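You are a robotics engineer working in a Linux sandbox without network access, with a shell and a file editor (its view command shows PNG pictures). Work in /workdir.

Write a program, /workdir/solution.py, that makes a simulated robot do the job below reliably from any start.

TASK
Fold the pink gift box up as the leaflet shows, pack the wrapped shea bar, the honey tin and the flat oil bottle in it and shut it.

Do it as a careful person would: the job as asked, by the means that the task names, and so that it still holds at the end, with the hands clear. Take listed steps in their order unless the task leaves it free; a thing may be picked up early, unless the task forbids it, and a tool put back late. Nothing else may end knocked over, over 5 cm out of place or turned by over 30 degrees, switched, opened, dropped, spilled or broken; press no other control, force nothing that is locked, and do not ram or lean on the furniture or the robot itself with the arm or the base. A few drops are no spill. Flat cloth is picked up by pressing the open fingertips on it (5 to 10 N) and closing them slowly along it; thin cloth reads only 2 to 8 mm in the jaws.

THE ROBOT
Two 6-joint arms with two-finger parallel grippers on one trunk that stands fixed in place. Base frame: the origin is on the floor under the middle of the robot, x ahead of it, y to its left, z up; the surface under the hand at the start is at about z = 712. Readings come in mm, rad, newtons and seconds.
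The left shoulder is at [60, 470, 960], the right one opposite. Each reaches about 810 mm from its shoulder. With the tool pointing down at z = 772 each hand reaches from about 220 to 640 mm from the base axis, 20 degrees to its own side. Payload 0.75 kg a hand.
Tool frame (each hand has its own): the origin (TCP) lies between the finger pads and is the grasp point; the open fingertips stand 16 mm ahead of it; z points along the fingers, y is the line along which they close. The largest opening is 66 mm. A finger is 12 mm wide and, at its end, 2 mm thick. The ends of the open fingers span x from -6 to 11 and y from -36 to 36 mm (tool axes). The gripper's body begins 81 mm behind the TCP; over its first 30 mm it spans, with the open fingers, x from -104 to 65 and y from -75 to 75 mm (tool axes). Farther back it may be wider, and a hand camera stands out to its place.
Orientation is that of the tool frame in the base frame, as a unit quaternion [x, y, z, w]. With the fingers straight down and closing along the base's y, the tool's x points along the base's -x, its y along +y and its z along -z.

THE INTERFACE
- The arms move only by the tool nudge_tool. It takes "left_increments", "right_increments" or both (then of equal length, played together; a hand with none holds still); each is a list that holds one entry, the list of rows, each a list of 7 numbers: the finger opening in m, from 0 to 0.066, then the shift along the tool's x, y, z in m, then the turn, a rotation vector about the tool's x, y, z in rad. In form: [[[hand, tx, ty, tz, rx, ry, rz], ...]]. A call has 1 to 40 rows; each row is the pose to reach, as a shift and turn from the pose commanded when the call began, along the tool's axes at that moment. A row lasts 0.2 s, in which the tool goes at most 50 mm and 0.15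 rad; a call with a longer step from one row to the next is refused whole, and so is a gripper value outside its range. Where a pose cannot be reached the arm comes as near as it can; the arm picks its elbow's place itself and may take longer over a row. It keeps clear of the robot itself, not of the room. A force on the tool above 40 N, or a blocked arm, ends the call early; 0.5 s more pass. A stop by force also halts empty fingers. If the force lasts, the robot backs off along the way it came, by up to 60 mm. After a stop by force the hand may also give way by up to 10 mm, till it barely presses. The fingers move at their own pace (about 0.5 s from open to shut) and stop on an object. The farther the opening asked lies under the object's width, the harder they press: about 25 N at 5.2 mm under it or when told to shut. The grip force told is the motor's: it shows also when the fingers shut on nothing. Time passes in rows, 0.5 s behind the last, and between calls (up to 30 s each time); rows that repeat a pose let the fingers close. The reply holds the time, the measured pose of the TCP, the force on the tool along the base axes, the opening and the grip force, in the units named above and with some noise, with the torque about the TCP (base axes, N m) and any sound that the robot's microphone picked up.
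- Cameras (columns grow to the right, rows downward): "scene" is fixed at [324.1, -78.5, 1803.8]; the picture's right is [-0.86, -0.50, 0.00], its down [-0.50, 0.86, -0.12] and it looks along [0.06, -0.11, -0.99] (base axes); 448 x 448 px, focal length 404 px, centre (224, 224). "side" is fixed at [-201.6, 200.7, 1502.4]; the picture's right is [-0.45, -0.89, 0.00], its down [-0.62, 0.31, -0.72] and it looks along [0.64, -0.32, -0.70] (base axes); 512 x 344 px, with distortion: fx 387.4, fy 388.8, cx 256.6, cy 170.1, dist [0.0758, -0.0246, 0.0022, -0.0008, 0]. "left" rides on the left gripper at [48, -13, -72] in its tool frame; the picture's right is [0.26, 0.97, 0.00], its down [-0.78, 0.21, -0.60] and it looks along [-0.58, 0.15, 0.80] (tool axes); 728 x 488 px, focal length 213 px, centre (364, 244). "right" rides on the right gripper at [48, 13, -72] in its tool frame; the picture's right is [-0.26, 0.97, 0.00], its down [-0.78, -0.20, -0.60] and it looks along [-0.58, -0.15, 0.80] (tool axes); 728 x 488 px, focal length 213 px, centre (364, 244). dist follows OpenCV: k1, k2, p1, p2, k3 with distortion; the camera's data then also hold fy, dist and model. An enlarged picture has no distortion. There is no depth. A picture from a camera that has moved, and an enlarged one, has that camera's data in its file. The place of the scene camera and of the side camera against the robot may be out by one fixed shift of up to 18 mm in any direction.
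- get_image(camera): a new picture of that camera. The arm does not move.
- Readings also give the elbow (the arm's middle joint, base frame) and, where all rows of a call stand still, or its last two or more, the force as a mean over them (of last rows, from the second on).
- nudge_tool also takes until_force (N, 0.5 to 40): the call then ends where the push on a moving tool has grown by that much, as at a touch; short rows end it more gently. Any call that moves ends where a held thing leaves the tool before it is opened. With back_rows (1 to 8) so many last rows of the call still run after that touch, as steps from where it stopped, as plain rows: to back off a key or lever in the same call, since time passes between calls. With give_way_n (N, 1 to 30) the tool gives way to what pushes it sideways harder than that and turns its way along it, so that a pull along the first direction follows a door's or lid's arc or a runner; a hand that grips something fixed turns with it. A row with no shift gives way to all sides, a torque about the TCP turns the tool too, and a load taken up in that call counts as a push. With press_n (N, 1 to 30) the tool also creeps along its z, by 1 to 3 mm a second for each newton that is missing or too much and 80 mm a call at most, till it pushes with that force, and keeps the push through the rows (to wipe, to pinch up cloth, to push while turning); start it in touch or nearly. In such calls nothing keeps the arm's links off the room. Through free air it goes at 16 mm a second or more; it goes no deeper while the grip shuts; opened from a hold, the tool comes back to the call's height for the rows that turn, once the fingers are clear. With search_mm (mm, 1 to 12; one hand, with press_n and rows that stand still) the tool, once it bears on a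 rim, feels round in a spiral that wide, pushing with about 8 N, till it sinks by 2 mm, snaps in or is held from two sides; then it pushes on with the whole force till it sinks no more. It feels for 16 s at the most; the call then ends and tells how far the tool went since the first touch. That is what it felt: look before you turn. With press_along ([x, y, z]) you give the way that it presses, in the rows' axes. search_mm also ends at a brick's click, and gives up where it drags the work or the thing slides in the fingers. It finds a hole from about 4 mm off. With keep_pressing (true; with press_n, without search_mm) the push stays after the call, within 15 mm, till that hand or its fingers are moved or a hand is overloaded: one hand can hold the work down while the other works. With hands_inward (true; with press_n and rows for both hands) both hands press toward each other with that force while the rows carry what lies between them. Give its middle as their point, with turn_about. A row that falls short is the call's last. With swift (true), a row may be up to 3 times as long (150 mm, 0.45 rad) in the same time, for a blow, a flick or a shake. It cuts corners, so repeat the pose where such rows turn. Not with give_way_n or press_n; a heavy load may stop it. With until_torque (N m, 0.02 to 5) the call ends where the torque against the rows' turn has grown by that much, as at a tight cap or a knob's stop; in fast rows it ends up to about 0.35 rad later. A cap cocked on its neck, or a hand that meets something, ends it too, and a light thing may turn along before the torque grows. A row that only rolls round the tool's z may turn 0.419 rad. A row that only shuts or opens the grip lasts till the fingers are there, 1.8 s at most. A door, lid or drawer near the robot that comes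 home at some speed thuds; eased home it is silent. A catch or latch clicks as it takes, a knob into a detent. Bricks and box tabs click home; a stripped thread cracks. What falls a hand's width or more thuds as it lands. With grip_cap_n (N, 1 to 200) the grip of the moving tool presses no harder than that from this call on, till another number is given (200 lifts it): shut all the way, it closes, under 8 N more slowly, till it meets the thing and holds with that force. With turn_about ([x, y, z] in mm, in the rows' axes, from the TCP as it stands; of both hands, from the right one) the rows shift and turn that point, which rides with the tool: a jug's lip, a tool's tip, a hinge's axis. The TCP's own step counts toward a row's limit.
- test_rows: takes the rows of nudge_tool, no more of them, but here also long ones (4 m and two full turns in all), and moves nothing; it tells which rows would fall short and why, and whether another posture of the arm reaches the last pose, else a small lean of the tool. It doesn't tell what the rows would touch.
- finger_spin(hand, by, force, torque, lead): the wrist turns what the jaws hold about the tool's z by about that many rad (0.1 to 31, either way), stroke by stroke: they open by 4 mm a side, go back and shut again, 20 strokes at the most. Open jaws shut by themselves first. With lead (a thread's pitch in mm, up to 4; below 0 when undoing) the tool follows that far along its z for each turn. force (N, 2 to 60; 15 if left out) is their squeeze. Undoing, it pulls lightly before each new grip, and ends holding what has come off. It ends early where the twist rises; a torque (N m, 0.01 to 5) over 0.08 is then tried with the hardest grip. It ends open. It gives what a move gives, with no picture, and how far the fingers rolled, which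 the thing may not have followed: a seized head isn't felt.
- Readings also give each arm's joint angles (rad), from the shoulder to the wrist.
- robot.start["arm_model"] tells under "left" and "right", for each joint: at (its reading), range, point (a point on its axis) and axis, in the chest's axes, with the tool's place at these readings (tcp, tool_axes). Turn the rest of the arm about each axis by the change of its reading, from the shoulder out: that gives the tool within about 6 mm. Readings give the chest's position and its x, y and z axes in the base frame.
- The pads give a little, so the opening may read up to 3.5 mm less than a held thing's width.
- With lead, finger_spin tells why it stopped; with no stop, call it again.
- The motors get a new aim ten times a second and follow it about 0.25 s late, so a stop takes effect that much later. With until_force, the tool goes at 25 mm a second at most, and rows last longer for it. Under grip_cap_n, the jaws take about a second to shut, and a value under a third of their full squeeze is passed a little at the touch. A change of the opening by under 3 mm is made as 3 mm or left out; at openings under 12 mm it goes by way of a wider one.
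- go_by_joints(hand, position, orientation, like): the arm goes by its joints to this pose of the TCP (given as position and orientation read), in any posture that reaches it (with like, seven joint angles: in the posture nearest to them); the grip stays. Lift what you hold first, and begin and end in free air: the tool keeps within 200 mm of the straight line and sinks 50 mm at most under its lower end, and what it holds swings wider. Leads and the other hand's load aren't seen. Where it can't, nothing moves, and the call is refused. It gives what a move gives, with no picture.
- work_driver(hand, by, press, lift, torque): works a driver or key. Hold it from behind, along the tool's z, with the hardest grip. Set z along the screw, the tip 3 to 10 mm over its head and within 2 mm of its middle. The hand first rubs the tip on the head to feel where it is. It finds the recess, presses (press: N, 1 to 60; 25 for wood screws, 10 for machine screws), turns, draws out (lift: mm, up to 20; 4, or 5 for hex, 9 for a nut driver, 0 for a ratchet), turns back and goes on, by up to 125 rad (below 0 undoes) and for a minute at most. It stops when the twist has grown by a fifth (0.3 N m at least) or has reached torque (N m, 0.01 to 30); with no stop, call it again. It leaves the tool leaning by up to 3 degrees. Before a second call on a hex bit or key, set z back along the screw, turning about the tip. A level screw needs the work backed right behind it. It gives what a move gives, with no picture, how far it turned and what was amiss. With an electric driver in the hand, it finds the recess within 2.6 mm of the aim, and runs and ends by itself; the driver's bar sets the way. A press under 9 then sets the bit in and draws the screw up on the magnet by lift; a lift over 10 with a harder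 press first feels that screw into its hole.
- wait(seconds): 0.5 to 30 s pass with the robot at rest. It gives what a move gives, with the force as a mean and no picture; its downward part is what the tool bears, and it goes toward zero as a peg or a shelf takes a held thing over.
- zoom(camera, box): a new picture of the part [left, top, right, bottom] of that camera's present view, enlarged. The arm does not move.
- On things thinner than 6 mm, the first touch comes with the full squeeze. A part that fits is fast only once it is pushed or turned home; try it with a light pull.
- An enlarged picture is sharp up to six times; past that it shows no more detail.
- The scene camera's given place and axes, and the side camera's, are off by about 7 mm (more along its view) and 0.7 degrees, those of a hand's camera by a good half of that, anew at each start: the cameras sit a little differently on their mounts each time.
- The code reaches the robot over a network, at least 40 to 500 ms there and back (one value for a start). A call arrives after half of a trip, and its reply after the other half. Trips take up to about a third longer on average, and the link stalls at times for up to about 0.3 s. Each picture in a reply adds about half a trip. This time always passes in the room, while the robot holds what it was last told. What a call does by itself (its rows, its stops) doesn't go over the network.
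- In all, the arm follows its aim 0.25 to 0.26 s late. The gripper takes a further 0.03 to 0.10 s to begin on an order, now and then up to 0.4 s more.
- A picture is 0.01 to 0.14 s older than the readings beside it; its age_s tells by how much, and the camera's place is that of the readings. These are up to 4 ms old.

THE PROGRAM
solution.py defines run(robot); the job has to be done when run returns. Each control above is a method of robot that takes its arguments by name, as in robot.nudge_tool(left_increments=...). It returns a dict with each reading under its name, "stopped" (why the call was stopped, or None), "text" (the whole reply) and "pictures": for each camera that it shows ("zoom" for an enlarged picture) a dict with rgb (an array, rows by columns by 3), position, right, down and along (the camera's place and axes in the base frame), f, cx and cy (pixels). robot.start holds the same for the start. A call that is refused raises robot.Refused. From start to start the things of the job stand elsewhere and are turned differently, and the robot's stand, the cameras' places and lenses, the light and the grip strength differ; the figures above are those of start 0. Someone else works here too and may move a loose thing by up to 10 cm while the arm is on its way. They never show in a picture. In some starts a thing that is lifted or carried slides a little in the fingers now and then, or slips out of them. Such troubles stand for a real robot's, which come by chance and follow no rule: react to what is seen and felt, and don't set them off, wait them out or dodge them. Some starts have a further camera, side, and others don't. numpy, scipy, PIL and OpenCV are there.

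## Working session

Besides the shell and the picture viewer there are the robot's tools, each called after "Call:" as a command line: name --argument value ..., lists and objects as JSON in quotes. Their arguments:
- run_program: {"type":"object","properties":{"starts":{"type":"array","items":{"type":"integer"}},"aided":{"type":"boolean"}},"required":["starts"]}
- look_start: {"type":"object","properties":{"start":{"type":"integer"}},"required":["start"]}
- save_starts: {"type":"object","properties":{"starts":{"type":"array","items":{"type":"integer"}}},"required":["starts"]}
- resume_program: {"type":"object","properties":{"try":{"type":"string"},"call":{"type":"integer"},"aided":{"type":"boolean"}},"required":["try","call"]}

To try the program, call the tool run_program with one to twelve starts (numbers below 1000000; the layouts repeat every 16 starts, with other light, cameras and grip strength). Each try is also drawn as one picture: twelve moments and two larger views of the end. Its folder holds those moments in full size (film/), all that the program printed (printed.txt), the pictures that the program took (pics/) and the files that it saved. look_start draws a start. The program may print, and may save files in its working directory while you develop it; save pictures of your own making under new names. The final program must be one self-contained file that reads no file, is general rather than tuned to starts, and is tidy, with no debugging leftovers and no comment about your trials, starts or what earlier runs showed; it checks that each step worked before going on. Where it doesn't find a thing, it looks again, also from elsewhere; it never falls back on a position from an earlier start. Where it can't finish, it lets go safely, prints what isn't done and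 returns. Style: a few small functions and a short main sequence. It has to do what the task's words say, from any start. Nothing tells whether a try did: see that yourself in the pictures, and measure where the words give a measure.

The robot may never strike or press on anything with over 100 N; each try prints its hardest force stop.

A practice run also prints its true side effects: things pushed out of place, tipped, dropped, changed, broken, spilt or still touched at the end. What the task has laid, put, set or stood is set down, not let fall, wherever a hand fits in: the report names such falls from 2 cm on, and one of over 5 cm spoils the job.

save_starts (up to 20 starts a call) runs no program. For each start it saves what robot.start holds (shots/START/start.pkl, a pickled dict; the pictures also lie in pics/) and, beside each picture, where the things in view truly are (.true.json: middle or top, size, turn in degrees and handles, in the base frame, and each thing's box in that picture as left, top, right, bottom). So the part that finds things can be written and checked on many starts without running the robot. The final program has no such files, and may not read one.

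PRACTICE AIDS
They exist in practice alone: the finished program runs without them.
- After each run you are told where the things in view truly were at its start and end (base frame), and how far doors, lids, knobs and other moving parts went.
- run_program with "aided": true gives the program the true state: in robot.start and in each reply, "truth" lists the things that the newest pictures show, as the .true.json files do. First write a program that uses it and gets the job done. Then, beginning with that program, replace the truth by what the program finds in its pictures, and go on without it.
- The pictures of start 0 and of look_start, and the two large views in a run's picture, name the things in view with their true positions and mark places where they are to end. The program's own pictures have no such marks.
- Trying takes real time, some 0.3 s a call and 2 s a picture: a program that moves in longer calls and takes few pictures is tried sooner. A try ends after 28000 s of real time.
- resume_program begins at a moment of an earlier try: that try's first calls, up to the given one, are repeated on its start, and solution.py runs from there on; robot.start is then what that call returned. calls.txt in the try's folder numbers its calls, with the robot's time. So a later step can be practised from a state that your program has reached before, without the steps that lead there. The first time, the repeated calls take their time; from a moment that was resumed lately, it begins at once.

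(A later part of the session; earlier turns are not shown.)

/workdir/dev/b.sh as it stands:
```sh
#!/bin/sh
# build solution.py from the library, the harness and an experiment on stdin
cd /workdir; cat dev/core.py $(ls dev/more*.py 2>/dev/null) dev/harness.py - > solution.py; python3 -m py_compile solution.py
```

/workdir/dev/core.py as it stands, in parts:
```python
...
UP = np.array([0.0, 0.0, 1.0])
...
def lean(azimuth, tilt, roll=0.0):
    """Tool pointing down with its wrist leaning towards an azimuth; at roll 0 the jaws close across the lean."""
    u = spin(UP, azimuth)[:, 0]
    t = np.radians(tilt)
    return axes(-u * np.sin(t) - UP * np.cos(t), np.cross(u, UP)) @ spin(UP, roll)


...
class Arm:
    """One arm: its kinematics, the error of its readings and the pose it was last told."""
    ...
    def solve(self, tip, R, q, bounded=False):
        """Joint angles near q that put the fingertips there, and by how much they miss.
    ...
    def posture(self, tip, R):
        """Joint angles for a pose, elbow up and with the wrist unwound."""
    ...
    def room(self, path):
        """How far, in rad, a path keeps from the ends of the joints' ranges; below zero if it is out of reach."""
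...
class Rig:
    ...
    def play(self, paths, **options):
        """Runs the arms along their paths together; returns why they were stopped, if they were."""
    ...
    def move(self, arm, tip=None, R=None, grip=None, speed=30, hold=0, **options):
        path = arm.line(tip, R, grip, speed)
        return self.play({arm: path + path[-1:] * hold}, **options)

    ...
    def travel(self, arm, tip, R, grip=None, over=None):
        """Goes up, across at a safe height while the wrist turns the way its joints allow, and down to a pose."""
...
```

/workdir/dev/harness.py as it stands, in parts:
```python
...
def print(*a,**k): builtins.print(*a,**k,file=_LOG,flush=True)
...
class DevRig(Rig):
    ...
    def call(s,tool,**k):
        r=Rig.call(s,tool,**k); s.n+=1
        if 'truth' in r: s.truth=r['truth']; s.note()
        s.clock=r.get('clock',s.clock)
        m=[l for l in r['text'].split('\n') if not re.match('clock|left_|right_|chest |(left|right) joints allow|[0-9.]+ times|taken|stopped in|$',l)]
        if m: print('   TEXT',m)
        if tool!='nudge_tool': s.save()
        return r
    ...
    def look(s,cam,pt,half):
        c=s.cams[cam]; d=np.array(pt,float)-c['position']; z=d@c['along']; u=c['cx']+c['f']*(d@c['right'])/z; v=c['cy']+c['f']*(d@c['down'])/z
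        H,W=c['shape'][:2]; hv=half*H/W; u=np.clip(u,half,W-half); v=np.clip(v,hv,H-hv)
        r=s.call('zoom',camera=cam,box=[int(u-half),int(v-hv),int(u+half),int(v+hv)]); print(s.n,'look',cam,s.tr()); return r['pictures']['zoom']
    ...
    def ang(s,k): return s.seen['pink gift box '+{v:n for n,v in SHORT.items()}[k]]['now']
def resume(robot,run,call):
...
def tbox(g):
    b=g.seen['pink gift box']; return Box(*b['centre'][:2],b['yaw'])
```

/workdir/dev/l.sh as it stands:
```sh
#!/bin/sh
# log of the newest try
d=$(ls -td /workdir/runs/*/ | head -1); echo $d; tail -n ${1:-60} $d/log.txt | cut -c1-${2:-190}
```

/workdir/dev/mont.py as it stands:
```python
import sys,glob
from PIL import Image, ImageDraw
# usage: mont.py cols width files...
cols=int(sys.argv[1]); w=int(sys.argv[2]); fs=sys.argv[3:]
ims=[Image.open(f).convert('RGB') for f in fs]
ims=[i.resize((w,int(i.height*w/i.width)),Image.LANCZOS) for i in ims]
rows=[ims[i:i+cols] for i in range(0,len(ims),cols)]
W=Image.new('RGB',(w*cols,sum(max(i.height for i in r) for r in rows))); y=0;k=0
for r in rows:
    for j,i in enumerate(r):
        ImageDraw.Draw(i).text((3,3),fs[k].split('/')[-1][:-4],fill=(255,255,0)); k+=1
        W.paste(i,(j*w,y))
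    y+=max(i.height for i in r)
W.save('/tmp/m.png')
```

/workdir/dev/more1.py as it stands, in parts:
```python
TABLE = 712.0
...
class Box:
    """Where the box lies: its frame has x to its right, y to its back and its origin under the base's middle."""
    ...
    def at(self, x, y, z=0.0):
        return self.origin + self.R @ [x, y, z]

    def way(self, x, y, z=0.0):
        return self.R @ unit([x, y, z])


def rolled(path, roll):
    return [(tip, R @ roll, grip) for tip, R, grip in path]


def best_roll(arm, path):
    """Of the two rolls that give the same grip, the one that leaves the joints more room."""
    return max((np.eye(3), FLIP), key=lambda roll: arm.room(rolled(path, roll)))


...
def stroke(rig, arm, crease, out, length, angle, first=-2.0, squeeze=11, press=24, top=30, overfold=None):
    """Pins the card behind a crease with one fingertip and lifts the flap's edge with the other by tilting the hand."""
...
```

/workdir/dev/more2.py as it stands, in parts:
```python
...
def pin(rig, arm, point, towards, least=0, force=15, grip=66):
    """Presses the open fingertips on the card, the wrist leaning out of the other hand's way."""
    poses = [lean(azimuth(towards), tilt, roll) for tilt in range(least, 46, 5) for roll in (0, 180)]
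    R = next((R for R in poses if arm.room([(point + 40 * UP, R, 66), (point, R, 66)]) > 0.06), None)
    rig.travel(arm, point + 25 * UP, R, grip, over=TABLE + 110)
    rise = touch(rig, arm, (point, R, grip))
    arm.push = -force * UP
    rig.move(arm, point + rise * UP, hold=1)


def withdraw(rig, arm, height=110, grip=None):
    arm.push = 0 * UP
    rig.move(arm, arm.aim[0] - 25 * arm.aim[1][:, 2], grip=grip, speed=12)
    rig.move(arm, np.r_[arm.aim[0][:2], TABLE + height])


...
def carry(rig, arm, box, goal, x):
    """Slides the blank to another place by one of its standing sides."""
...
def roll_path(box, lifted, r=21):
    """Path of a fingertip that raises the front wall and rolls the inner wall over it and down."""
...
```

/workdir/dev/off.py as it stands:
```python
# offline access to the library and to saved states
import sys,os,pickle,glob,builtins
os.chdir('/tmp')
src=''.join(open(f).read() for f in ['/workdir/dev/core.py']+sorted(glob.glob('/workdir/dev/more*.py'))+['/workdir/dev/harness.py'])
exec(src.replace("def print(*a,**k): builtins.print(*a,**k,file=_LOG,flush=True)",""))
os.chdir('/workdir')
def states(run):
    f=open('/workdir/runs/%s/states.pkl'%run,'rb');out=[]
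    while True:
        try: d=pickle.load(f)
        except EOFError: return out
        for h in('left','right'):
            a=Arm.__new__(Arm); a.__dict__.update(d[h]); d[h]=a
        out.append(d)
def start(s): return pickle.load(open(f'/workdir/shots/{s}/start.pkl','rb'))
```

Call:
resume_program --try "031_start15" --call 214 --aided true

```text
start 15: the program ran to its end; ended at 563 s after 42 calls; force stops 1, the hardest at 41 N; side effects: none; picture: runs/032_start15/film.png
truly, at the start (base frame, mm): pink gift box middle [432.0, -93.0, 713.0], turned 178.0 degrees; wrapped shea bar middle [586.0, 116.0, 722.0], turned -154.0 degrees; pink gift box inside top [432.0, -94.0, 715.0], turned 178.0 degrees; honey tin middle [274.0, 125.0, 722.0], turned -2.0 degrees; flat oil bottle middle [470.0, 131.0, 721.0], turned 162.0 degrees; pink gift box right side middle [321.0, -88.0, 713.0], turned to 0.0 degrees (shut 90.0, open 0.0); pink gift box right front ear middle [325.0, 9.0, 713.0], turned to -0.0 degrees (shut 90.0, open 0.0); pink gift box right back ear middle [317.0, -183.0, 713.0], turned to 0.0 degrees (shut 90.0, open 0.0); pink gift box front wall middle [436.0, 3.0, 713.0], turned to -0.0 degrees (shut 90.0, open 0.0); pink gift box back wall middle [428.0, -188.0, 713.0], turned to -0.0 degrees (shut 90.0, open 0.0); pink gift box wall top middle [437.0, 30.0, 713.0], turned to -0.0 degrees (shut 90.0, open 0.0); pink gift box inner wall middle [438.0, 57.0, 713.0], turned to 0.0 degrees (shut 90.0, open 0.0); pink gift box right lid wing middle [324.0, -278.0, 713.0], turned to 0.0 degrees (shut 90.0, open 0.0); pink gift box left side middle [542.0, -97.0, 713.0], turned to 0.0 degrees (shut 90.0, open 0.0);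 blue dish middle [396.0, 270.0, 719.0], turned 0.0 degrees; pink gift box lid middle [424.0, -279.0, 713.0], turned to -0.0 degrees (shut 90.0, open 0.0)
truly, at the end (base frame, mm): pink gift box middle [413.0, -77.0, 714.0], turned -151.0 degrees; wrapped shea bar middle [586.0, 116.0, 722.0], turned -154.0 degrees; pink gift box inside top [414.0, -78.0, 715.0], turned -151.0 degrees; honey tin middle [271.0, 134.0, 722.0], turned -3.0 degrees; flat oil bottle middle [470.0, 131.0, 721.0], turned 162.0 degrees; pink gift box left front ear middle [432.0, 19.0, 742.0], turned to 76.9 degrees (shut 90.0, open 0.0); pink gift box right front ear middle [318.0, -42.0, 744.0], turned to 74.0 degrees (shut 90.0, open 0.0); pink gift box left back ear middle [506.0, -110.0, 742.0], turned to 78.0 degrees (shut 90.0, open 0.0); pink gift box front wall middle [367.0, 7.0, 714.0], turned to 0.8 degrees (shut 90.0, open 0.0); pink gift box inner wall middle [343.0, 51.0, 729.0], turned to 33.1 degrees (shut 90.0, open 0.0); pink gift box wall top middle [354.0, 31.0, 714.0], turned to 2.6 degrees (shut 90.0, open 0.0); pink gift box right back ear middle [390.0, -174.0, 744.0], turned to 77.1 degrees (shut 90.0, open 0.0); pink gift box left side middle [493.0, -32.0, 737.0], turned to 79.3 degrees (shut 90.0, open 0.0); pink gift box right side middle [332.0, -122.0, 737.0], turned to 73.8 degrees (shut 90.0, open 0.0); pink gift box back wall middle [460.0, -160.0, 714.0], turned to -0.0 degrees (shut 90.0, open 0.0); pink gift box lid middle [504.0, -239.0, 714.0], turned to -0.0 degrees (shut 90.0, open 0.0)
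truly, parts that move: pink gift box right side turns from 90 (shut) to 0 (open) degrees: 0 at the start, 0 to 73.9 on the way, 73.8 at the end; pink gift box right front ear turns from 90 (shut) to 0 (open) degrees: -0 at the start, -0 to 74.2 on the way, 74 at the end; pink gift box right back ear turns from 90 (shut) to 0 (open) degrees: 0 at the start, 0 to 77.4 on the way, 77.1 at the end; pink gift box front wall turns from 90 (shut) to 0 (open) degrees: -0 at the start, -0.2 to 1.8 on the way, 0.8 at the end; pink gift box back wall turns from 90 (shut) to 0 (open) degrees: -0 at the start, -0.1 to 0.4 on the way, -0 at the end; pink gift box wall top turns from 90 (shut) to 0 (open) degrees: -0 at the start, -0 to 15 on the way, 2.6 at the end; pink gift box inner wall turns from 90 (shut) to 0 (open) degrees: 0 at the start, 0 to 61.9 on the way, 33.1 at the end; pink gift box right lid wing turns from 90 (shut) to 0 (open) degrees: 0 at the start, 0 to 0.2 on the way, 0.2 at the end
```

```bash
cd /workdir; dev/l.sh 32 | sed -E 's/ (L|R)BE=[0-9-]+//g'
```

```text
/workdir/runs/032_start15/
   TEXT ['stops so far: 2, the hardest at 41 N']
240 L 538s [   0.7 -122.5   71.5] e [ 0.6  5.5 10. ] t-29.5/-28.8 F [-1  0 -1] w 0.0 26N (413 -77 714 y-151 t0) LS=79 RS=73 LFE=76 RFE=74 FW=0 WT=2 IW=33 
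   TEXT ['stops so far: 2, the hardest at 41 N']
241 L 540s [   0.7 -102.    77.6] e [0.6 5.6 8.4] t-25.6/-24.7 F [-2  3  0] w 3.9 0N (413 -77 714 y-151 t0) LS=79 RS=73 LFE=76 RFE=74 FW=0 WT=2 IW=33 
   TEXT ['stops so far: 2, the hardest at 41 N']
242 L 542s [  1.5 -84.9  78.2] e [1.3 5.3 9.1] t-15.8/-14.7 F [-3  4  2] w 13.7 0N (413 -77 714 y-151 t0) LS=79 RS=73 LFE=76 RFE=74 FW=0 WT=2 IW=33 
   TEXT ['stops so far: 2, the hardest at 41 N']
243 L 543s [ -2.1 -75.   78.3] e [-2.2  6.1 14.9] t-7.4/-6.0 F [-5 11  5] w 27.3 0N (413 -77 714 y-151 t0) LS=79 RS=73 LFE=76 RFE=74 FW=0 WT=2 IW=33 
   TEXT ['stops so far: 2, the hardest at 41 N']
244 L 545s [  1.8 -82.2  65.6] e [1.6 6.7 9.2] t-1.1/0.0 F [-3  6  0] w 49.9 0N (413 -77 714 y-151 t0) LS=79 RS=73 LFE=76 RFE=74 FW=0 WT=2 IW=33 
   TEXT ['stops so far: 2, the hardest at 41 N']
245 L 546s [  1.9 -77.2  58.6] e [1.7 6.3 9.1] t-0.9/0.0 F [-4  5  2] w 39.4 0N (413 -77 714 y-151 t0) LS=79 RS=73 LFE=76 RFE=74 FW=0 WT=2 IW=33 
   TEXT ['stops so far: 2, the hardest at 41 N']
246 L 548s [  1.8 -77.1  46.4] e [1.7 2.2 4.4] t-0.2/0.0 F [-3  4  1] w 26.9 0N (413 -77 714 y-151 t0) LS=79 RS=73 LFE=76 RFE=74 FW=0 WT=2 IW=33 
   TEXT ['stops so far: 2, the hardest at 41 N']
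247 L 550s [  2.1 -77.7  41.6] e [2.  4.1 6.1] t-0.4/0.0 F [ 2 -2  1] w 21.1 0N (413 -77 714 y-151 t0) LS=79 RS=73 LFE=76 RFE=74 FW=0 WT=2 IW=33 
   TEXT ['stops so far: 2, the hardest at 41 N']
248 L 552s [  2.6 -79.7  41.7] e [ 2.4  5.5 10.4] t-0.9/0.0 F [ 2 -2 -2] w 14.0 0N (413 -77 714 y-151 t0) LS=79 RS=73 LFE=76 RFE=74 FW=0 WT=2 IW=33 
   TEXT ['stops so far: 2, the hardest at 41 N']
249 L 554s [  2.8 -79.5  42.1] e [ 2.6  5.8 10.8] t-0.9/0.0 F [ 3 -4 -2] w 0.0 5N (413 -77 714 y-151 t0) LS=79 RS=73 LFE=76 RFE=74 FW=0 WT=2 IW=33 
250 look side (413 -77 714 y-151 t0) LS=79 RS=73 LFE=76 RFE=74 FW=0 WT=2 IW=33
   TEXT ['stops so far: 2, the hardest at 41 N']
251 L 556s [  2.7 -78.7  42.3] e [ 2.6  6.6 11. ] t-1.2/0.0 F [ 2 -4 -2] w 30.0 0N (413 -77 714 y-151 t0) LS=79 RS=73 LFE=76 RFE=74 FW=0 WT=2 IW=33 
   TEXT ['stops so far: 2, the hardest at 41 N']
252 L 558s [  1.9 -80.   66.9] e [ 1.8  5.3 10.5] t-1.1/0.0 F [ 1 -1 -1] w 30.0 0N (413 -77 714 y-151 t0) LS=79 RS=73 LFE=76 RFE=74 FW=0 WT=2 IW=33 
   TEXT ['stops so far: 2, the hardest at 41 N']
253 L 559s [  2.6 -92.9  86.4] e [  2.5  -7.7 -23.6] t3.0/0.0 F [  5  -4 -13] w 30.0 0N (413 -77 714 y-151 t0) LS=79 RS=73 LFE=76 RFE=74 FW=0 WT=2 IW=33 
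   TEXT ['stops so far: 2, the hardest at 41 N']
254 R 561s [-9.9 17.2 83.5] e [-10.   -1.9  21.5] t-2.1/0.0 F [4 3 0] w 25.7 0N (413 -77 714 y-151 t0) LS=79 RS=73 LFE=76 RFE=74 FW=0 WT=2 IW=33 
   TEXT ['stops so far: 2, the hardest at 41 N']
255 R 562s [ -9.3  21.7 129.1] e [-9.4  2.6 19.1] t-2.2/0.0 F [ 0  0 -2] w 25.7 0N (413 -77 714 y-151 t0) LS=79 RS=73 LFE=76 RFE=74 FW=0 WT=2 IW=33 
256 look side (413 -77 714 y-151 t0) LS=79 RS=73 LFE=76 RFE=74 FW=0 WT=2 IW=33
```

```bash
cd /workdir; grep -v "stops so far" runs/032_start15/log.txt | head -30 | cut -c1-230 | sed -E 's/ (L|R)(BE|FE|S)=[0-9-]+//g'
```

```text
215 L 486s [   1.1 -140.3   37.1] e [ 1.1  0.9 -0.1] t4.5/4.5 F [ 0 -1  1] w 65.9 0N (399 -50 714 y-151 t0) WT=1 IW=22 
216 L 487s [   0.3 -142.6    8.9] e [ 0.3 -1.5 -0.7] t3.9/4.5 F [-2  3  2] w 65.9 0N (399 -50 714 y-151 t0) WT=1 IW=22 
217 L 488s [  -0.5 -142.9    3.2] e [-0.5 -1.8  0.6] t3.9/4.5 F [-3  4  9] w 65.9 0N (399 -50 714 y-151 t0) WT=1 IW=22 
218 L 490s [  -0.9 -135.8    3.3] e [-0.9 -1.6  0.1] t3.8/4.5 F [-4  5  5] w 65.9 0N (399 -50 714 y-151 t0) WT=1 IW=22 
219 L 491s [  -1.1 -135.2    2.1] e [-1.1 -0.9 -0.3] t1.6/2.0 F [-2  4 23] w 65.9 0N (399 -50 714 y-151 t0) WT=1 IW=22 
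220 L 494s [  -1.5 -127.2   15.2] e [-1.5  0.6 -1.2] t-25.6/-26.0 F [-3  5 25] w 52.6 9N (399 -50 714 y-151 t0) WT=6 IW=61 
221 L 497s [  -1.5 -134.8   15.7] e [0. 0. 0.] t-25.6/-25.6 F [-1  0  0] w 49.1 0N (404 -59 714 y-151 t0) WT=6 IW=51 stopped in row 8 (left hand): the force on the tool passed its limit at 4
223 L 502s [  -0.6 -143.6   19. ] e [-0.5  1.8  0.1] t-25.6/-26.0 F [ 5 -7  0] w 65.9 0N (405 -61 713 y-151 t0) WT=2 IW=33 
224 L 504s [  -1.4 -134.2   51.2] e [-0.4 -2.4 -4.8] t-26.5/-26.0 F [-4  7  1] w 65.9 0N (404 -61 714 y-151 t0) WT=2 IW=33 
225 L 506s [  -0.7 -123.5   73.8] e [ 0.2 -2.6 -4.6] t-26.2/-26.0 F [-4  7  1] w 65.9 0N (404 -61 714 y-151 t0) WT=2 IW=33 
226 L 507s [  -1.  -119.4  115.8] e [-0.   1.5  5.8] t-25.3/-26.0 F [-7 10  2] w 65.9 0N (404 -61 714 y-151 t0) WT=2 IW=33 
227 look scene (404 -61 714 y-151 t0) WT=2 IW=33
228 R 510s [ -5.2  25.1 119.4] e [-5.2  0.1  9.4] t-1.2/0.0 F [-1 -3  2] w 25.7 0N (404 -61 714 y-151 t0) WT=2 IW=33 
230 R 513s [-11.4  24.7  45.7] e [-11.4  -0.3  17.7] t-1.8/0.0 F [-3 -4  2] w 25.7 0N (404 -61 714 y-151 t0) WT=2 IW=33 
231 R 515s [-17.6  21.2  39.9] e [-17.6  -3.8  29.9] t-3.0/0.0 F [-3 -2 11] w 25.7 0N (404 -61 714 y-151 t0) WT=2 IW=33 
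232 R 516s [-22.8  19.1  40.3] e [-22.8  -5.9  37.3] t-3.8/0.0 F [-2 -4 18] w 25.7 0N (404 -61 714 y-151 t0) WT=2 IW=33 
233 R 518s [-3.1 28.4 43.6] e [-3.1  3.4  3.3] t-0.4/0.0 F [4 2 2] w 25.7 0N (404 -61 714 y-151 t0) WT=2 IW=33 
room -0.19631420429747914
234 L 526s [  -2.4 -178.1  105.6] e [-2.4  4.2 15.6] t-27.9/-30.0 F [ 1 -4 -2] w 1.2 0N (404 -61 714 y-151 t0) WT=2 IW=33 
235 L 528s [   0.7 -174.8   61. ] e [0. 0. 0.] t-30.0/-30.0 F [ 1 -2  1] w 1.2 0N (404 -61 714 y-151 t0) WT=2 IW=33 
236 L 531s [  -1.6 -176.     2.2] e [-1.6 -3.8 -1.3] t-33.3/-30.0 F [-6  8 13] w 0.0 26N (404 -61 714 y-151 t0) WT=2 IW=33 
237 L 533s [  -2.3 -170.2    2.5] e [-2.3 -8.  -1. ] t-33.1/-30.0 F [-9 14 20] w 0.0 26N (404 -61 714 y-151 t0) WT=2 IW=33 
238 L 534s [  -0.5 -161.1   16. ] e [-0.5 -6.2 -6.4] t-37.3/-30.0 F [ 0  0 -2] w 0.0 26N (405 -63 714 y-151 t0) WT=2 IW=33 
239 L 536s [  -0.4 -162.1   27.9] e [0. 0. 0.] t-32.7/-32.7 F [ 1  1 -2] w 0.0 26N (411 -72 714 y-151 t0) FW=0 WT=2 IW=33 
240 L 538s [   0.7 -122.5   71.5] e [ 0.6  5.5 10. ] t-29.5/-28.8 F [-1  0 -1] w 0.0 26N (413 -77 714 y-151 t0) FW=0 WT=2 IW=33 
241 L 540s [   0.7 -102.    77.6] e [0.6 5.6 8.4] t-25.6/-24.7 F [-2  3  0] w 3.9 0N (413 -77 714 y-151 t0) FW=0 WT=2 IW=33 
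242 L 542s [  1.5 -84.9  78.2] e [1.3 5.3 9.1] t-15.8/-14.7 F [-3  4  2] w 13.7 0N (413 -77 714 y-151 t0) FW=0 WT=2 IW=33 
243 L 543s [ -2.1 -75.   78.3] e [-2.2  6.1 14.9] t-7.4/-6.0 F [-5 11  5] w 27.3 0N (413 -77 714 y-151 t0) FW=0 WT=2 IW=33 
244 L 545s [  1.8 -82.2  65.6] e [1.6 6.7 9.2] t-1.1/0.0 F [-3  6  0] w 49.9 0N (413 -77 714 y-151 t0) FW=0 WT=2 IW=33 
245 L 546s [  1.9 -77.2  58.6] e [1.7 6.3 9.1] t-0.9/0.0 F [-4  5  2] w 39.4 0N (413 -77 714 y-151 t0) FW=0 WT=2 IW=33 
```

```bash
cd /workdir; ls runs/032_start15/film/; grep -n "stopped\|reach" runs/032_start15/log.txt | cut -c1-60,150-330 | head; python3 dev/mont.py 2 640 $(ls runs/032_start15/film/*.png | tail -4)
```

```text
00_415s.png
01_438s.png
02_438s.png
03_465s.png
04_465s.png
05_490s.png
06_490s.png
07_516s.png
08_516s.png
09_545s.png
10_545s.png
11_563s.png
8:221 L 497s [  -1.5 -134.8   15.7] e [0. 0. 0.] t-25.6/-25.T=6 IW=51 stopped in row 8 (left hand): the force on the tool passed its limit at 41 N (the readings
21:   TEXT ['stops so far: 2, the hardest at 41 N', 'stoppedmeasured one']
33:   TEXT ["left hand out of reach, approached as far as thand 0.017 rad)", 'stops so far: 2, the hardest at 41 N']
41:   TEXT ["left hand out of reach, approached as far as thand 0.017 rad)", 'stops so far: 2, the hardest at 41 N']
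```

View /tmp/m.png

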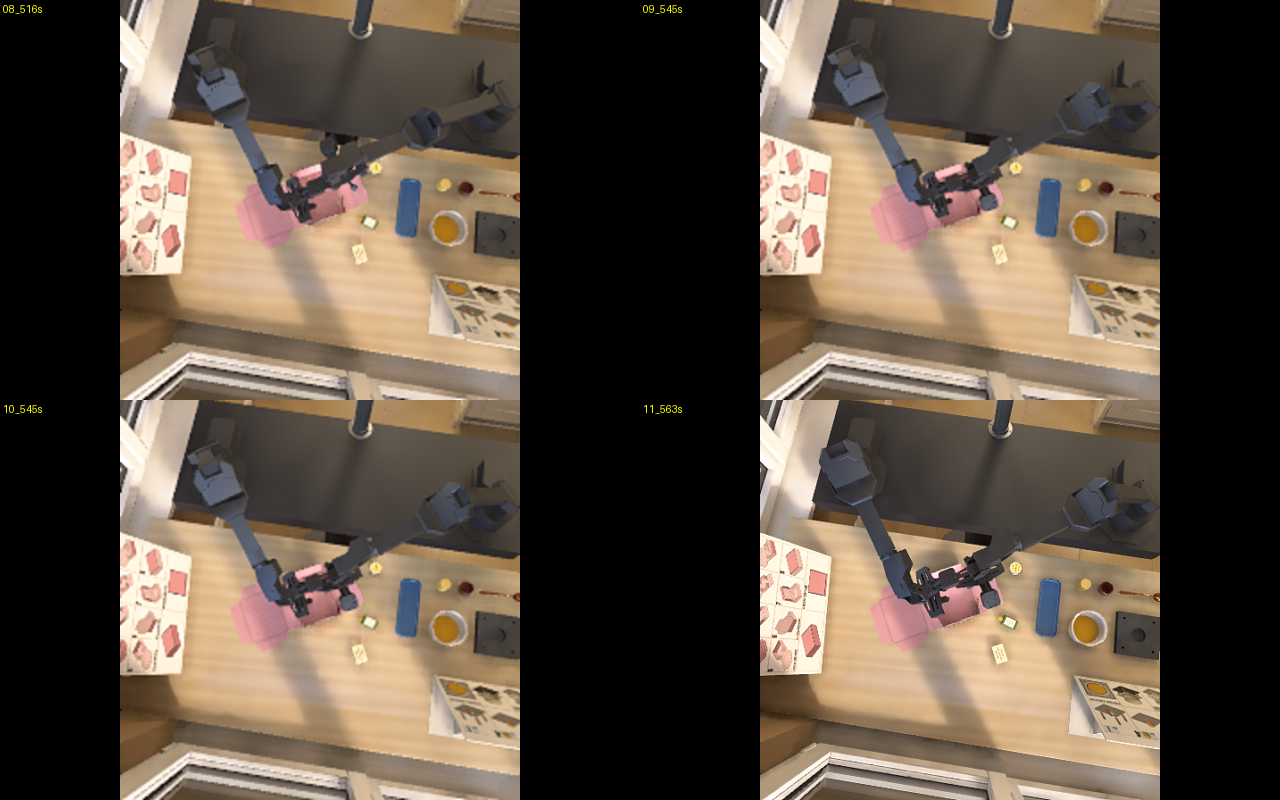

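```bash
cd /workdir; cat > /tmp/a.py <<'E'
exec(open('/workdir/dev/off.py').read())
np.set_printoptions(precision=2)
st=start(15); L,R=Arm('left',st),Arm('right',st)
for pose in [(395,-45,-150),(404,-61,-151),(380,-30,-165),(360,-20,180),(340,-20,180),(340,-20,165),(330,-20,150),(420,-20,-135),(420,0,-120)]:
    b=Box(*pose); p=roll_path(b,35); p=rolled(p,best_roll(L,p))
    q=L.posture(*p[0][:2]); Q=[]
    for t,M,_ in p: q=L.solve(t,M,q)[0]; Q.append(q)
    Q=np.array(Q); print(pose,'%.2f'%L.room(p),Q.min(0),Q.max(0))
E
python3 /tmp/a.py
```

```text
(395, -45, -150) -0.17 [ 0.94  0.53  1.02  0.    0.05 -1.11] [0.98 0.95 2.11 2.59 1.18 1.51]
(404, -61, -151) -0.16 [ 0.94  0.57  0.85  0.    0.06 -0.62] [0.98 1.03 2.03 2.08 1.27 1.49]
(380, -30, -165) 0.04 [ 0.76  0.52  1.15  0.    0.26 -0.55] [0.96 0.88 2.1  1.62 1.12 1.22]
(360, -20, 180) 0.23 [ 0.63  0.55  1.23  0.    0.45 -0.44] [0.96 0.85 1.99 1.18 1.08 0.96]
(340, -20, 180) 0.21 [ 0.66  0.52  1.3   0.    0.43 -0.52] [0.99 0.81 2.05 1.28 1.04 0.99]
(340, -20, 165) 0.33 [ 0.58  0.62  1.23  0.    0.66 -0.41] [0.97 0.85 1.78 0.89 1.08 0.7 ]
(330, -20, 150) 0.30 [ 0.56  0.73  1.18  0.    0.91 -0.42] [0.97 0.88 1.49 0.69 1.11 0.44]
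(420, -20, -135) -0.08 [ 0.96  0.52  1.07 -2.05  0.14 -1.4 ] [ 1.07  0.92  2.11 -0.    1.16  0.73]
(420, 0, -120) -0.19 [ 0.97  0.54  1.15 -1.41  0.33 -1.13] [ 1.22  0.89  2.05 -0.    1.12  0.45]
```

```bash
cd /workdir; sed -i "s/|stopped in|/|stopped in|stops so far|/" dev/harness.py; dev/b.sh <<'E'
def run(robot):
    g=resume(robot,'031_start15',214)
    L,R=g.left,g.right
    b=tbox(g); a=g.ang('IW')+g.ang('WT')
    stroke(g,L,b.at(0,-125),b.way(0,-1),47.5,a)
    withdraw(g,L)
    g.travel(L,np.array([330,250,880.]),lean(90,10,90))
    carry(g,R,tbox(g),Box(375,-35,180),86.5)
    g.look('scene',tbox(g).at(0,0),90); b=tbox(g); a=g.ang('IW')+g.ang('WT')
    pin(g,R,b.at(0,25,3),b.way(0,1),least=30,grip=24)
    path=roll_path(b,a); path=rolled(path,best_roll(L,path)); print('room',L.room(path))
    t,M,_=path[0]
    g.travel(L,t+b.way(0,-1)*20+10*UP,M,0,over=TABLE+90)
    g.move(L,t+b.way(0,-1)*10,speed=10)
    g.move(L,t,speed=6)
    for i in range(0,len(path),3):
        g.play({L:path[i:i+3]},grip_cap_n=25)
    g.play({L:[(*path[-1][:2],0)]*3})
    g.look('side',b.at(0,0),70)
    g.move(L,grip=30,hold=2); withdraw(g,L); g.travel(L,np.array([330,250,880.]),lean(90,10,90)); withdraw(g,R)
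    g.look('side',b.at(0,0),70)
E
```

```text
(no output)
```

Call:
resume_program --try "031_start15" --call 214 --aided true

```text
start 15: the program ran to its end; ended at 581 s after 48 calls; force stops 0; side effects: none; picture: runs/033_start15/film.png
truly, at the start (base frame, mm): pink gift box middle [432.0, -93.0, 713.0], turned 178.0 degrees; wrapped shea bar middle [586.0, 116.0, 722.0], turned -154.0 degrees; pink gift box inside top [432.0, -94.0, 715.0], turned 178.0 degrees; honey tin middle [274.0, 125.0, 722.0], turned -2.0 degrees; flat oil bottle middle [470.0, 131.0, 721.0], turned 162.0 degrees; pink gift box right side middle [321.0, -88.0, 713.0], turned to 0.0 degrees (shut 90.0, open 0.0); pink gift box right front ear middle [325.0, 9.0, 713.0], turned to -0.0 degrees (shut 90.0, open 0.0); pink gift box right back ear middle [317.0, -183.0, 713.0], turned to 0.0 degrees (shut 90.0, open 0.0); pink gift box front wall middle [436.0, 3.0, 713.0], turned to -0.0 degrees (shut 90.0, open 0.0); pink gift box back wall middle [428.0, -188.0, 713.0], turned to -0.0 degrees (shut 90.0, open 0.0); pink gift box wall top middle [437.0, 30.0, 713.0], turned to -0.0 degrees (shut 90.0, open 0.0); pink gift box inner wall middle [438.0, 57.0, 713.0], turned to 0.0 degrees (shut 90.0, open 0.0); pink gift box right lid wing middle [324.0, -278.0, 713.0], turned to 0.0 degrees (shut 90.0, open 0.0); pink gift box left side middle [542.0, -97.0, 713.0], turned to 0.0 degrees (shut 90.0, open 0.0); blue dish middle [396.0, 270.0, 719.0], turned 0.0 degrees; pink gift box lid middle [424.0, -279.0, 713.0], turned to -0.0 degrees (shut 90.0, open 0.0)
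truly, at the end (base frame, mm): pink gift box middle [378.0, -43.0, 714.0], turned 179.0 degrees; wrapped shea bar middle [586.0, 116.0, 722.0], turned -154.0 degrees; pink gift box inside top [378.0, -44.0, 715.0], turned 179.0 degrees; honey tin middle [271.0, 134.0, 722.0], turned -3.0 degrees; flat oil bottle middle [479.0, 131.0, 721.0], turned 172.0 degrees; pink gift box left back ear middle [445.0, -118.0, 744.0], turned to 78.0 degrees (shut 90.0, open 0.0); pink gift box right back ear middle [306.0, -115.0, 745.0], turned to 77.2 degrees (shut 90.0, open 0.0); pink gift box back wall middle [376.0, -138.0, 714.0], turned to 0.1 degrees (shut 90.0, open 0.0); pink gift box left side middle [472.0, -44.0, 736.0], turned to 72.1 degrees (shut 90.0, open 0.0); pink gift box right side middle [283.0, -41.0, 736.0], turned to 68.8 degrees (shut 90.0, open 0.0); pink gift box inner wall middle [380.0, 64.0, 781.0], turned to 28.1 degrees (shut 90.0, open 0.0); pink gift box left front ear middle [446.0, 31.0, 745.0], turned to 77.2 degrees (shut 90.0, open 0.0); pink gift box right front ear middle [310.0, 35.0, 746.0], turned to 74.5 degrees (shut 90.0, open 0.0); pink gift box front wall middle [379.0, 44.0, 733.0], turned to 52.9 degrees (shut 90.0, open 0.0); pink gift box wall top middle [380.0, 60.0, 755.0], turned to 2.6 degrees (shut 90.0, open 0.0); blue dish middle [396.0, 270.0, 719.0], turned 0.0 degrees
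truly, parts that move: pink gift box right side turns from 90 (shut) to 0 (open) degrees: 0 at the start, 0 to 89 on the way, 68.8 at the end; pink gift box right front ear turns from 90 (shut) to 0 (open) degrees: -0 at the start, -0 to 114.5 on the way, 74.5 at the end; pink gift box right back ear turns from 90 (shut) to 0 (open) degrees: 0 at the start, 0 to 77.3 on the way, 77.2 at the end; pink gift box front wall turns from 90 (shut) to 0 (open) degrees: -0 at the start, -0.2 to 97.5 on the way, 52.9 at the end; pink gift box back wall turns from 90 (shut) to 0 (open) degrees: -0 at the start, -0.1 to 0.3 on the way, 0.1 at the end; pink gift box wall top turns from 90 (shut) to 0 (open) degrees: -0 at the start, -0 to 10.8 on the way, 2.6 at the end; pink gift box inner wall turns from 90 (shut) to 0 (open) degrees: 0 at the start, 0 to 58.3 on the way, 28.1 at the end; pink gift box right lid wing turns from 90 (shut) to 0 (open) degrees: 0 at the start, 0 to 0.2 on the way, 0.2 at the end
```

```bash
cd /workdir; dev/l.sh 29 250 | sed -E 's/ (L|R)BE=[0-9-]+//g'
```

```text
/workdir/runs/033_start15/
235 look scene (375 -36 714 y-180 t0) LS=79 RS=73 LFE=77 RFE=74 WT=1 IW=27
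236 R 527s [ 0.  26.5 28.2] e [0.  1.5 0.2] t0.1/0.0 F [-2 -2  3] w 24.2 0N (375 -36 714 y-180 t0) LS=79 RS=73 LFE=77 RFE=74 WT=1 IW=27 
237 R 529s [-1.4 26.  10.4] e [-1.4  1.   0.4] t-0.2/0.0 F [-2 -2  2] w 24.2 0N (375 -36 714 y-180 t0) LS=79 RS=73 LFE=77 RFE=74 WT=1 IW=27 
238 R 530s [-2.  25.1  7.6] e [-3.  -0.9  4.6] t-0.2/0.0 F [-4 -6 13] w 24.2 1N (376 -35 713 y-180 t0) LS=79 RS=73 LFE=76 RFE=74 WT=1 IW=27 
239 R 532s [-2.1 26.3  7.6] e [-3.1 -0.7 -0. ] t-0.1/0.0 F [ 4  5 14] w 24.2 0N (376 -34 713 y-180 t0) LS=79 RS=73 LFE=76 RFE=74 WT=1 IW=27 
room 0.2080940115176115
240 L 540s [   1.4 -185.4   13.5] e [ 0.4 -1.5  0. ] t-29.7/-30.0 F [-1  1  2] w 0.0 0N (376 -35 713 y-180 t0) LS=79 RS=73 LFE=76 RFE=74 WT=1 IW=27 
241 L 542s [   1.4 -174.5    3.4] e [ 0.4 -0.6 -0.1] t-29.9/-30.0 F [-2  1  2] w 0.0 0N (376 -35 713 y-180 t0) LS=79 RS=73 LFE=76 RFE=74 WT=1 IW=27 
242 L 543s [   0.5 -165.3    3. ] e [-0.5 -1.5 -0.5] t-30.1/-30.0 F [-3  3  1] w 0.0 0N (376 -35 713 y-180 t0) LS=79 RS=73 LFE=76 RFE=74 WT=1 IW=27 
243 L 545s [   0.7 -157.9   17.2] e [-0.3 -2.3 -1.2] t-29.8/-30.0 F [-1  2 -2] w 0.0 0N (376 -35 713 y-180 t0) LS=79 RS=73 LFE=76 RFE=74 FW=4 WT=4 IW=35 
244 L 546s [   0.6 -138.6   40. ] e [-0.4 -3.2 -3. ] t-29.6/-30.0 F [ 0  1 -4] w 0.0 0N (376 -35 713 y180 t0) LS=79 RS=73 LFE=76 RFE=74 FW=15 WT=9 IW=46 
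245 L 548s [   0.3 -116.3   58.9] e [-0.7 -5.  -2.3] t-28.2/-28.8 F [-2  3 -3] w 0.0 0N (376 -35 713 y180 t0) LS=79 RS=73 LFE=76 RFE=74 FW=33 WT=10 IW=50 
246 L 550s [ -3.5 -95.2  69.1] e [-4.5 -4.5 -0.9] t-24.6/-24.7 F [-4  6  3] w 3.5 0N (376 -35 713 y180 t0) LS=77 RS=72 LFE=79 RFE=76 FW=55 WT=10 IW=48 
247 L 552s [ -3.9 -77.2  72. ] e [-4.9 -3.2  1.3] t-14.8/-14.7 F [-2  5  2] w 12.9 0N (376 -36 713 y180 t0) LS=75 RS=69 LFE=85 RFE=83 FW=75 WT=10 IW=47 
248 L 553s [-10.3 -74.5  72.8] e [-12.3  -8.6   7.7] t-6.3/-6.0 F [-7 15 10] w 26.9 0N (377 -38 713 y180 t0) LS=75 RS=70 LFE=88 RFE=88 FW=85 WT=7 IW=42 
249 L 555s [-16.5 -84.1  68.4] e [-20.8 -10.7  12. ] t-0.7/0.0 F [-3 11  9] w 49.9 0N (378 -39 713 y179 t0) LS=76 RS=71 LFE=90 RFE=94 FW=89 WT=7 IW=43 
250 L 556s [-20.2 -84.7  63.8] e [-24.4 -15.6  14.3] t-0.4/0.0 F [-4 21 17] w 39.4 0N (378 -40 713 y179 t0) LS=76 RS=71 LFE=91 RFE=94 FW=90 WT=7 IW=40 
251 L 558s [-23.7 -85.9  56.5] e [-28.9 -19.   14.4] t-0.1/0.0 F [-1 15 18] w 27.7 0N (379 -42 713 y179 t0) LS=75 RS=72 LFE=95 RFE=94 FW=91 WT=3 IW=28 
252 L 560s [-23.7 -85.2  56. ] e [-28.9 -15.8  20.5] t-0.5/0.0 F [ 1 10 23] w 20.7 0N (379 -42 713 y179 t0) LS=75 RS=72 LFE=89 RFE=90 FW=89 WT=3 IW=28 
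253 L 561s [-24.2 -83.9  56. ] e [-29.4 -11.1  24.7] t-1.3/0.0 F [ 0  8 21] w 16.4 0N (379 -42 713 y179 t0) LS=75 RS=72 LFE=89 RFE=88 FW=88 WT=3 IW=28 
254 L 563s [-20.  -85.2  46.2] e [-25.3 -12.4  14.9] t-0.7/0.0 F [2 8 9] w 0.0 0N (379 -42 713 y179 t0) LS=75 RS=71 LFE=87 RFE=87 FW=82 WT=3 IW=28 
255 look side (379 -42 713 y179 t0) LS=75 RS=71 LFE=87 RFE=87 FW=82 WT=3 IW=28
256 L 566s [-18.9 -86.1  45. ] e [-24.2 -13.3  13.6] t-0.4/0.0 F [0 7 9] w 29.2 0N (379 -42 713 y179 t0) LS=73 RS=69 LFE=122 RFE=114 FW=97 WT=4 IW=28 
257 L 567s [-10.9 -88.7  51.9] e [-16.2 -15.9  -4.4] t0.8/0.0 F [ 6  0 -5] w 29.6 0N (379 -42 713 y179 t0) LS=72 RS=68 LFE=96 RFE=96 FW=92 WT=3 IW=27 
258 L 569s [  1.9 -74.6 111.9] e [-3.4 -1.8  1.9] t-0.3/0.0 F [ 0  0 -2] w 30.0 0N (379 -42 713 y179 t0) LS=72 RS=68 LFE=78 RFE=75 FW=53 WT=2 IW=28 
259 L 577s [  53.1 -291.   168.3] e [-1.   0.1  0.3] t10.0/10.0 F [ 3 -2 -1] w 30.0 0N (379 -42 713 y179 t0) LS=72 RS=68 LFE=77 RFE=74 FW=53 WT=2 IW=28 
260 R 578s [ 1.3 31.6 30. ] e [-1.2  1.   0.8] t0.2/0.0 F [ 2  2 -3] w 24.2 0N (378 -43 714 y179 t0) LS=72 RS=68 LFE=77 RFE=74 FW=52 WT=2 IW=28 
261 R 580s [  0.1  31.7 110.2] e [-2.4  1.2  0.2] t-0.2/0.0 F [ 0  1 -2] w 24.2 0N (378 -43 714 y179 t0) LS=72 RS=68 LFE=77 RFE=74 FW=52 WT=2 IW=28 
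262 look side (378 -43 714 y179 t0) LS=72 RS=68 LFE=77 RFE=74 FW=52 WT=2 IW=28
```

```bash
cd /workdir; ls runs/033_start15/film/ | tail -4; python3 dev/mont.py 2 640 $(ls runs/033_start15/pics/*.png | tail -2)
```

```text
08_561s.png
09_561s.png
10_581s.png
11_581s.png
```

View /tmp/m.png

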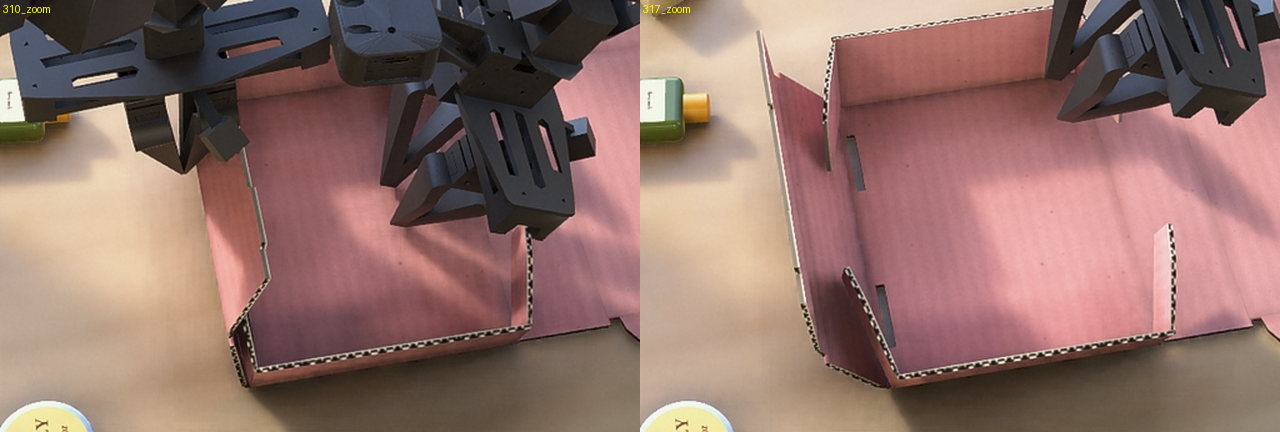

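```bash
cd /workdir; sed -i "s/for roll in (0, 180)\]/for roll in (180, 0)]/" dev/more2.py; dev/b.sh <<'E'
def run(robot):
    g=resume(robot,'033_start15',235)
    L,R=g.left,g.right
    b=tbox(g); a=g.ang('IW')+g.ang('WT')
    pin(g,R,b.at(0,25,3),b.way(0,1),least=30,grip=24); print(R.aim[1][:,0],R.q)
    path=roll_path(b,a); path=rolled(path,best_roll(L,path)); print('room',L.room(path))
    t,M,_=path[0]
    g.travel(L,t+b.way(0,-1)*20+10*UP,M,0,over=TABLE+90)
    g.move(L,t+b.way(0,-1)*10,speed=10)
    g.move(L,t,speed=6)
    for i in range(0,len(path),3):
        g.play({L:path[i:i+3]},grip_cap_n=25)
    g.play({L:[(*path[-1][:2],0)]*3})
    g.look('side',b.at(0,0),70)
    g.move(L,grip=30,hold=2); withdraw(g,L); g.travel(L,np.array([330,250,880.]),lean(90,10,90)); withdraw(g,R)
    g.look('side',b.at(0,0),70)
E
```

```text
(no output)
```

Call:
resume_program --try "033_start15" --call 235 --aided true

```text
start 15: the program ran to its end; ended at 589 s after 28 calls; force stops 0; side effects: none; picture: runs/034_start15/film.png
truly, at the start (base frame, mm): pink gift box middle [432.0, -93.0, 713.0], turned 178.0 degrees; wrapped shea bar middle [586.0, 116.0, 722.0], turned -154.0 degrees; pink gift box inside top [432.0, -94.0, 715.0], turned 178.0 degrees; honey tin middle [274.0, 125.0, 722.0], turned -2.0 degrees; flat oil bottle middle [470.0, 131.0, 721.0], turned 162.0 degrees; pink gift box right side middle [321.0, -88.0, 713.0], turned to 0.0 degrees (shut 90.0, open 0.0); pink gift box right front ear middle [325.0, 9.0, 713.0], turned to -0.0 degrees (shut 90.0, open 0.0); pink gift box right back ear middle [317.0, -183.0, 713.0], turned to 0.0 degrees (shut 90.0, open 0.0); pink gift box front wall middle [436.0, 3.0, 713.0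], turned to -0.0 degrees (shut 90.0, open 0.0); pink gift box back wall middle [428.0, -188.0, 713.0], turned to -0.0 degrees (shut 90.0, open 0.0); pink gift box wall top middle [437.0, 30.0, 713.0], turned to -0.0 degrees (shut 90.0, open 0.0); pink gift box inner wall middle [438.0, 57.0, 713.0], turned to 0.0 degrees (shut 90.0, open 0.0); pink gift box right lid wing middle [324.0, -278.0, 713.0], turned to 0.0 degrees (shut 90.0, open 0.0); pink gift box left side middle [542.0, -97.0, 713.0], turned to 0.0 degrees (shut 90.0, open 0.0); blue dish middle [396.0, 270.0, 719.0], turned 0.0 degrees; pink gift box lid middle [424.0, -279.0, 713.0], turned to -0.0 degrees (shut 90.0, open 0.0)
truly, at the end (base frame, mm): pink gift box middle [374.0, -38.0, 713.0], turned -180.0 degrees; wrapped shea bar middle [586.0, 116.0, 722.0], turned -154.0 degrees; pink gift box inside top [374.0, -40.0, 715.0], turned -180.0 degrees; honey tin middle [271.0, 134.0, 722.0], turned -3.0 degrees; flat oil bottle middle [479.0, 131.0, 721.0], turned 172.0 degrees; pink gift box left back ear middle [440.0, -112.0, 742.0], turned to 78.0 degrees (shut 90.0, open 0.0); pink gift box right back ear middle [307.0, -113.0, 744.0], turned to 77.2 degrees (shut 90.0, open 0.0); pink gift box back wall middle [375.0, -134.0, 714.0], turned to 0.0 degrees (shut 90.0, open 0.0); pink gift box left side middle [466.0, -38.0, 737.0], turned to 78.5 degrees (shut 90.0, open 0.0); pink gift box right side middle [281.0, -39.0, 737.0], turned to 73.8 degrees (shut 90.0, open 0.0); pink gift box inner wall middle [374.0, 61.0, 781.0], turned to 38.7 degrees (shut 90.0, open 0.0); pink gift box left front ear middle [437.0, 36.0, 743.0], turned to 78.9 degrees (shut 90.0, open 0.0); pink gift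 box right front ear middle [308.0, 37.0, 744.0], turned to 75.7 degrees (shut 90.0, open 0.0); pink gift box front wall middle [374.0, 48.0, 733.0], turned to 52.8 degrees (shut 90.0, open 0.0); pink gift box wall top middle [374.0, 64.0, 755.0], turned to 9.0 degrees (shut 90.0, open 0.0); pink gift box lid middle [375.0, -225.0, 714.0], turned to -0.0 degrees (shut 90.0, open 0.0)
truly, parts that move: pink gift box right side turns from 90 (shut) to 0 (open) degrees: 0 at the start, 0 to 89 on the way, 73.8 at the end; pink gift box right front ear turns from 90 (shut) to 0 (open) degrees: -0 at the start, -0 to 114.1 on the way, 75.7 at the end; pink gift box right back ear turns from 90 (shut) to 0 (open) degrees: 0 at the start, 0 to 77.3 on the way, 77.2 at the end; pink gift box front wall turns from 90 (shut) to 0 (open) degrees: -0 at the start, -0.2 to 94.6 on the way, 52.8 at the end; pink gift box back wall turns from 90 (shut) to 0 (open) degrees: -0 at the start, -0.1 to 0.2 on the way, 0 at the end; pink gift box wall top turns from 90 (shut) to 0 (open) degrees: -0 at the start, -0 to 22.1 on the way, 9 at the end; pink gift box inner wall turns from 90 (shut) to 0 (open) degrees: 0 at the start, 0 to 71.6 on the way, 38.7 at the end; pink gift box right lid wing turns from 90 (shut) to 0 (open) degrees: 0 at the start, 0 to 0.2 on the way, 0.2 at the end
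```

```bash
cd /workdir; dev/l.sh 19 250 | sed -E 's/ (L|R)BE=[0-9-]+//g'; python3 dev/mont.py 2 640 $(ls $(ls -td runs/*/ | head -1)pics/*.png | tail -2)
```

```text
/workdir/runs/034_start15/
245 L 554s [  -0.1 -139.3   40.8] e [-1.1 -3.9 -2.2] t-29.6/-30.0 F [ 0  1 -4] w 0.0 0N (376 -35 713 y-180 t0) LS=79 RS=73 LFE=76 RFE=74 FW=15 WT=9 IW=45 
246 L 556s [  -0.1 -117.4   58.1] e [-1.1 -6.1 -3.1] t-28.3/-28.8 F [-1  4 -3] w 0.0 0N (376 -35 713 y-180 t0) LS=79 RS=73 LFE=76 RFE=74 FW=30 WT=11 IW=51 
247 L 558s [ -2.2 -96.4  70.5] e [-3.2 -4.7  0.5] t-24.4/-24.7 F [-4  5  2] w 3.5 0N (376 -36 713 y-180 t0) LS=77 RS=72 LFE=78 RFE=75 FW=53 WT=11 IW=49 
248 L 559s [ -2.7 -76.4  72.9] e [-3.7 -2.5  2.3] t-14.7/-14.7 F [-3  5  4] w 12.9 0N (376 -36 713 y-180 t0) LS=75 RS=69 LFE=84 RFE=82 FW=73 WT=10 IW=50 
249 L 561s [ -2.8 -62.7  70.2] e [-3.8  1.2  5.1] t-6.6/-6.0 F [-3  5  4] w 27.3 0N (376 -36 713 y-180 t0) LS=76 RS=70 LFE=93 RFE=98 FW=90 WT=9 IW=48 
250 L 562s [ -2.7 -65.2  65.2] e [-3.7  5.4  8.7] t-1.3/0.0 F [-3  4  8] w 50.3 0N (376 -36 713 y-180 t0) LS=75 RS=73 LFE=107 RFE=106 FW=94 WT=12 IW=57 
251 L 564s [ -3.1 -60.1  62.8] e [-4.1  5.1 13.2] t-1.2/0.0 F [-4  6 12] w 39.0 0N (376 -36 713 y-180 t0) LS=76 RS=74 LFE=101 RFE=105 FW=92 WT=13 IW=62 
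252 L 566s [ -2.9 -53.5  59.5] e [-3.9  7.5 17.5] t-1.6/0.0 F [-1  2 18] w 26.9 0N (376 -36 713 y-180 t0) LS=77 RS=76 LFE=100 RFE=106 FW=92 WT=14 IW=69 
253 L 568s [ -3.1 -53.2  58.2] e [-4.1 10.3 22.7] t-1.9/0.0 F [-1 -1 21] w 23.0 4N (376 -36 713 y-180 t0) LS=78 RS=77 LFE=100 RFE=106 FW=92 WT=14 IW=71 
254 L 569s [ -3.3 -56.2  57.9] e [-4.3 10.7 26.6] t-2.0/0.0 F [-3  1 22] w 16.0 5N (376 -36 713 y-180 t0) LS=78 RS=78 LFE=101 RFE=107 FW=92 WT=17 IW=68 
255 L 571s [ -3.8 -57.2  57.7] e [-4.8  9.7 26.3] t-2.0/0.0 F [-5  6 20] w 0.0 6N (376 -36 713 y180 t0) LS=78 RS=78 LFE=113 RFE=114 FW=94 WT=22 IW=61 
256 look side (376 -36 713 y180 t0) LS=78 RS=78 LFE=113 RFE=114 FW=94 WT=22 IW=61
257 L 574s [ -4.8 -53.1  58.5] e [-5.8 13.8 27.2] t-2.8/0.0 F [ 0 -3 19] w 29.2 0N (376 -36 713 y180 t0) LS=78 RS=77 LFE=96 RFE=102 FW=86 WT=22 IW=68 
258 L 575s [ -4.2 -63.9  65.2] e [-5.2  3.   8.8] t-0.8/0.0 F [ 2 -3  0] w 30.0 0N (376 -36 713 y180 t0) LS=78 RS=76 LFE=86 RFE=85 FW=77 WT=18 IW=70 
259 L 577s [ -1.9 -68.6 112.6] e [-2.9 -1.7  2.6] t0.1/0.0 F [ 0  0 -2] w 30.0 0N (376 -36 713 y180 t0) LS=78 RS=73 LFE=79 RFE=75 FW=53 WT=9 IW=38 
260 L 585s [  44.1 -286.8  167.8] e [-1.9 -0.8 -0.2] t9.9/10.0 F [ 2 -2  0] w 30.0 0N (376 -36 713 y180 t0) LS=78 RS=73 LFE=79 RFE=75 FW=53 WT=9 IW=38 
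261 R 586s [-2.1 35.7 29.3] e [-1.1  0.2  0.1] t-0.0/0.0 F [ 3  2 -3] w 24.2 0N (374 -38 713 y-180 t0) LS=78 RS=73 LFE=78 RFE=75 FW=52 WT=9 IW=38 
262 R 588s [ -2.7  35.5 109.8] e [-1.7 -0.  -0.2] t0.2/0.0 F [ 0 -1 -1] w 24.2 0N (374 -38 713 y-180 t0) LS=78 RS=73 LFE=78 RFE=75 FW=52 WT=9 IW=38 
263 look side (374 -38 713 y-180 t0) LS=78 RS=73 LFE=78 RFE=75 FW=52 WT=9 IW=38
```

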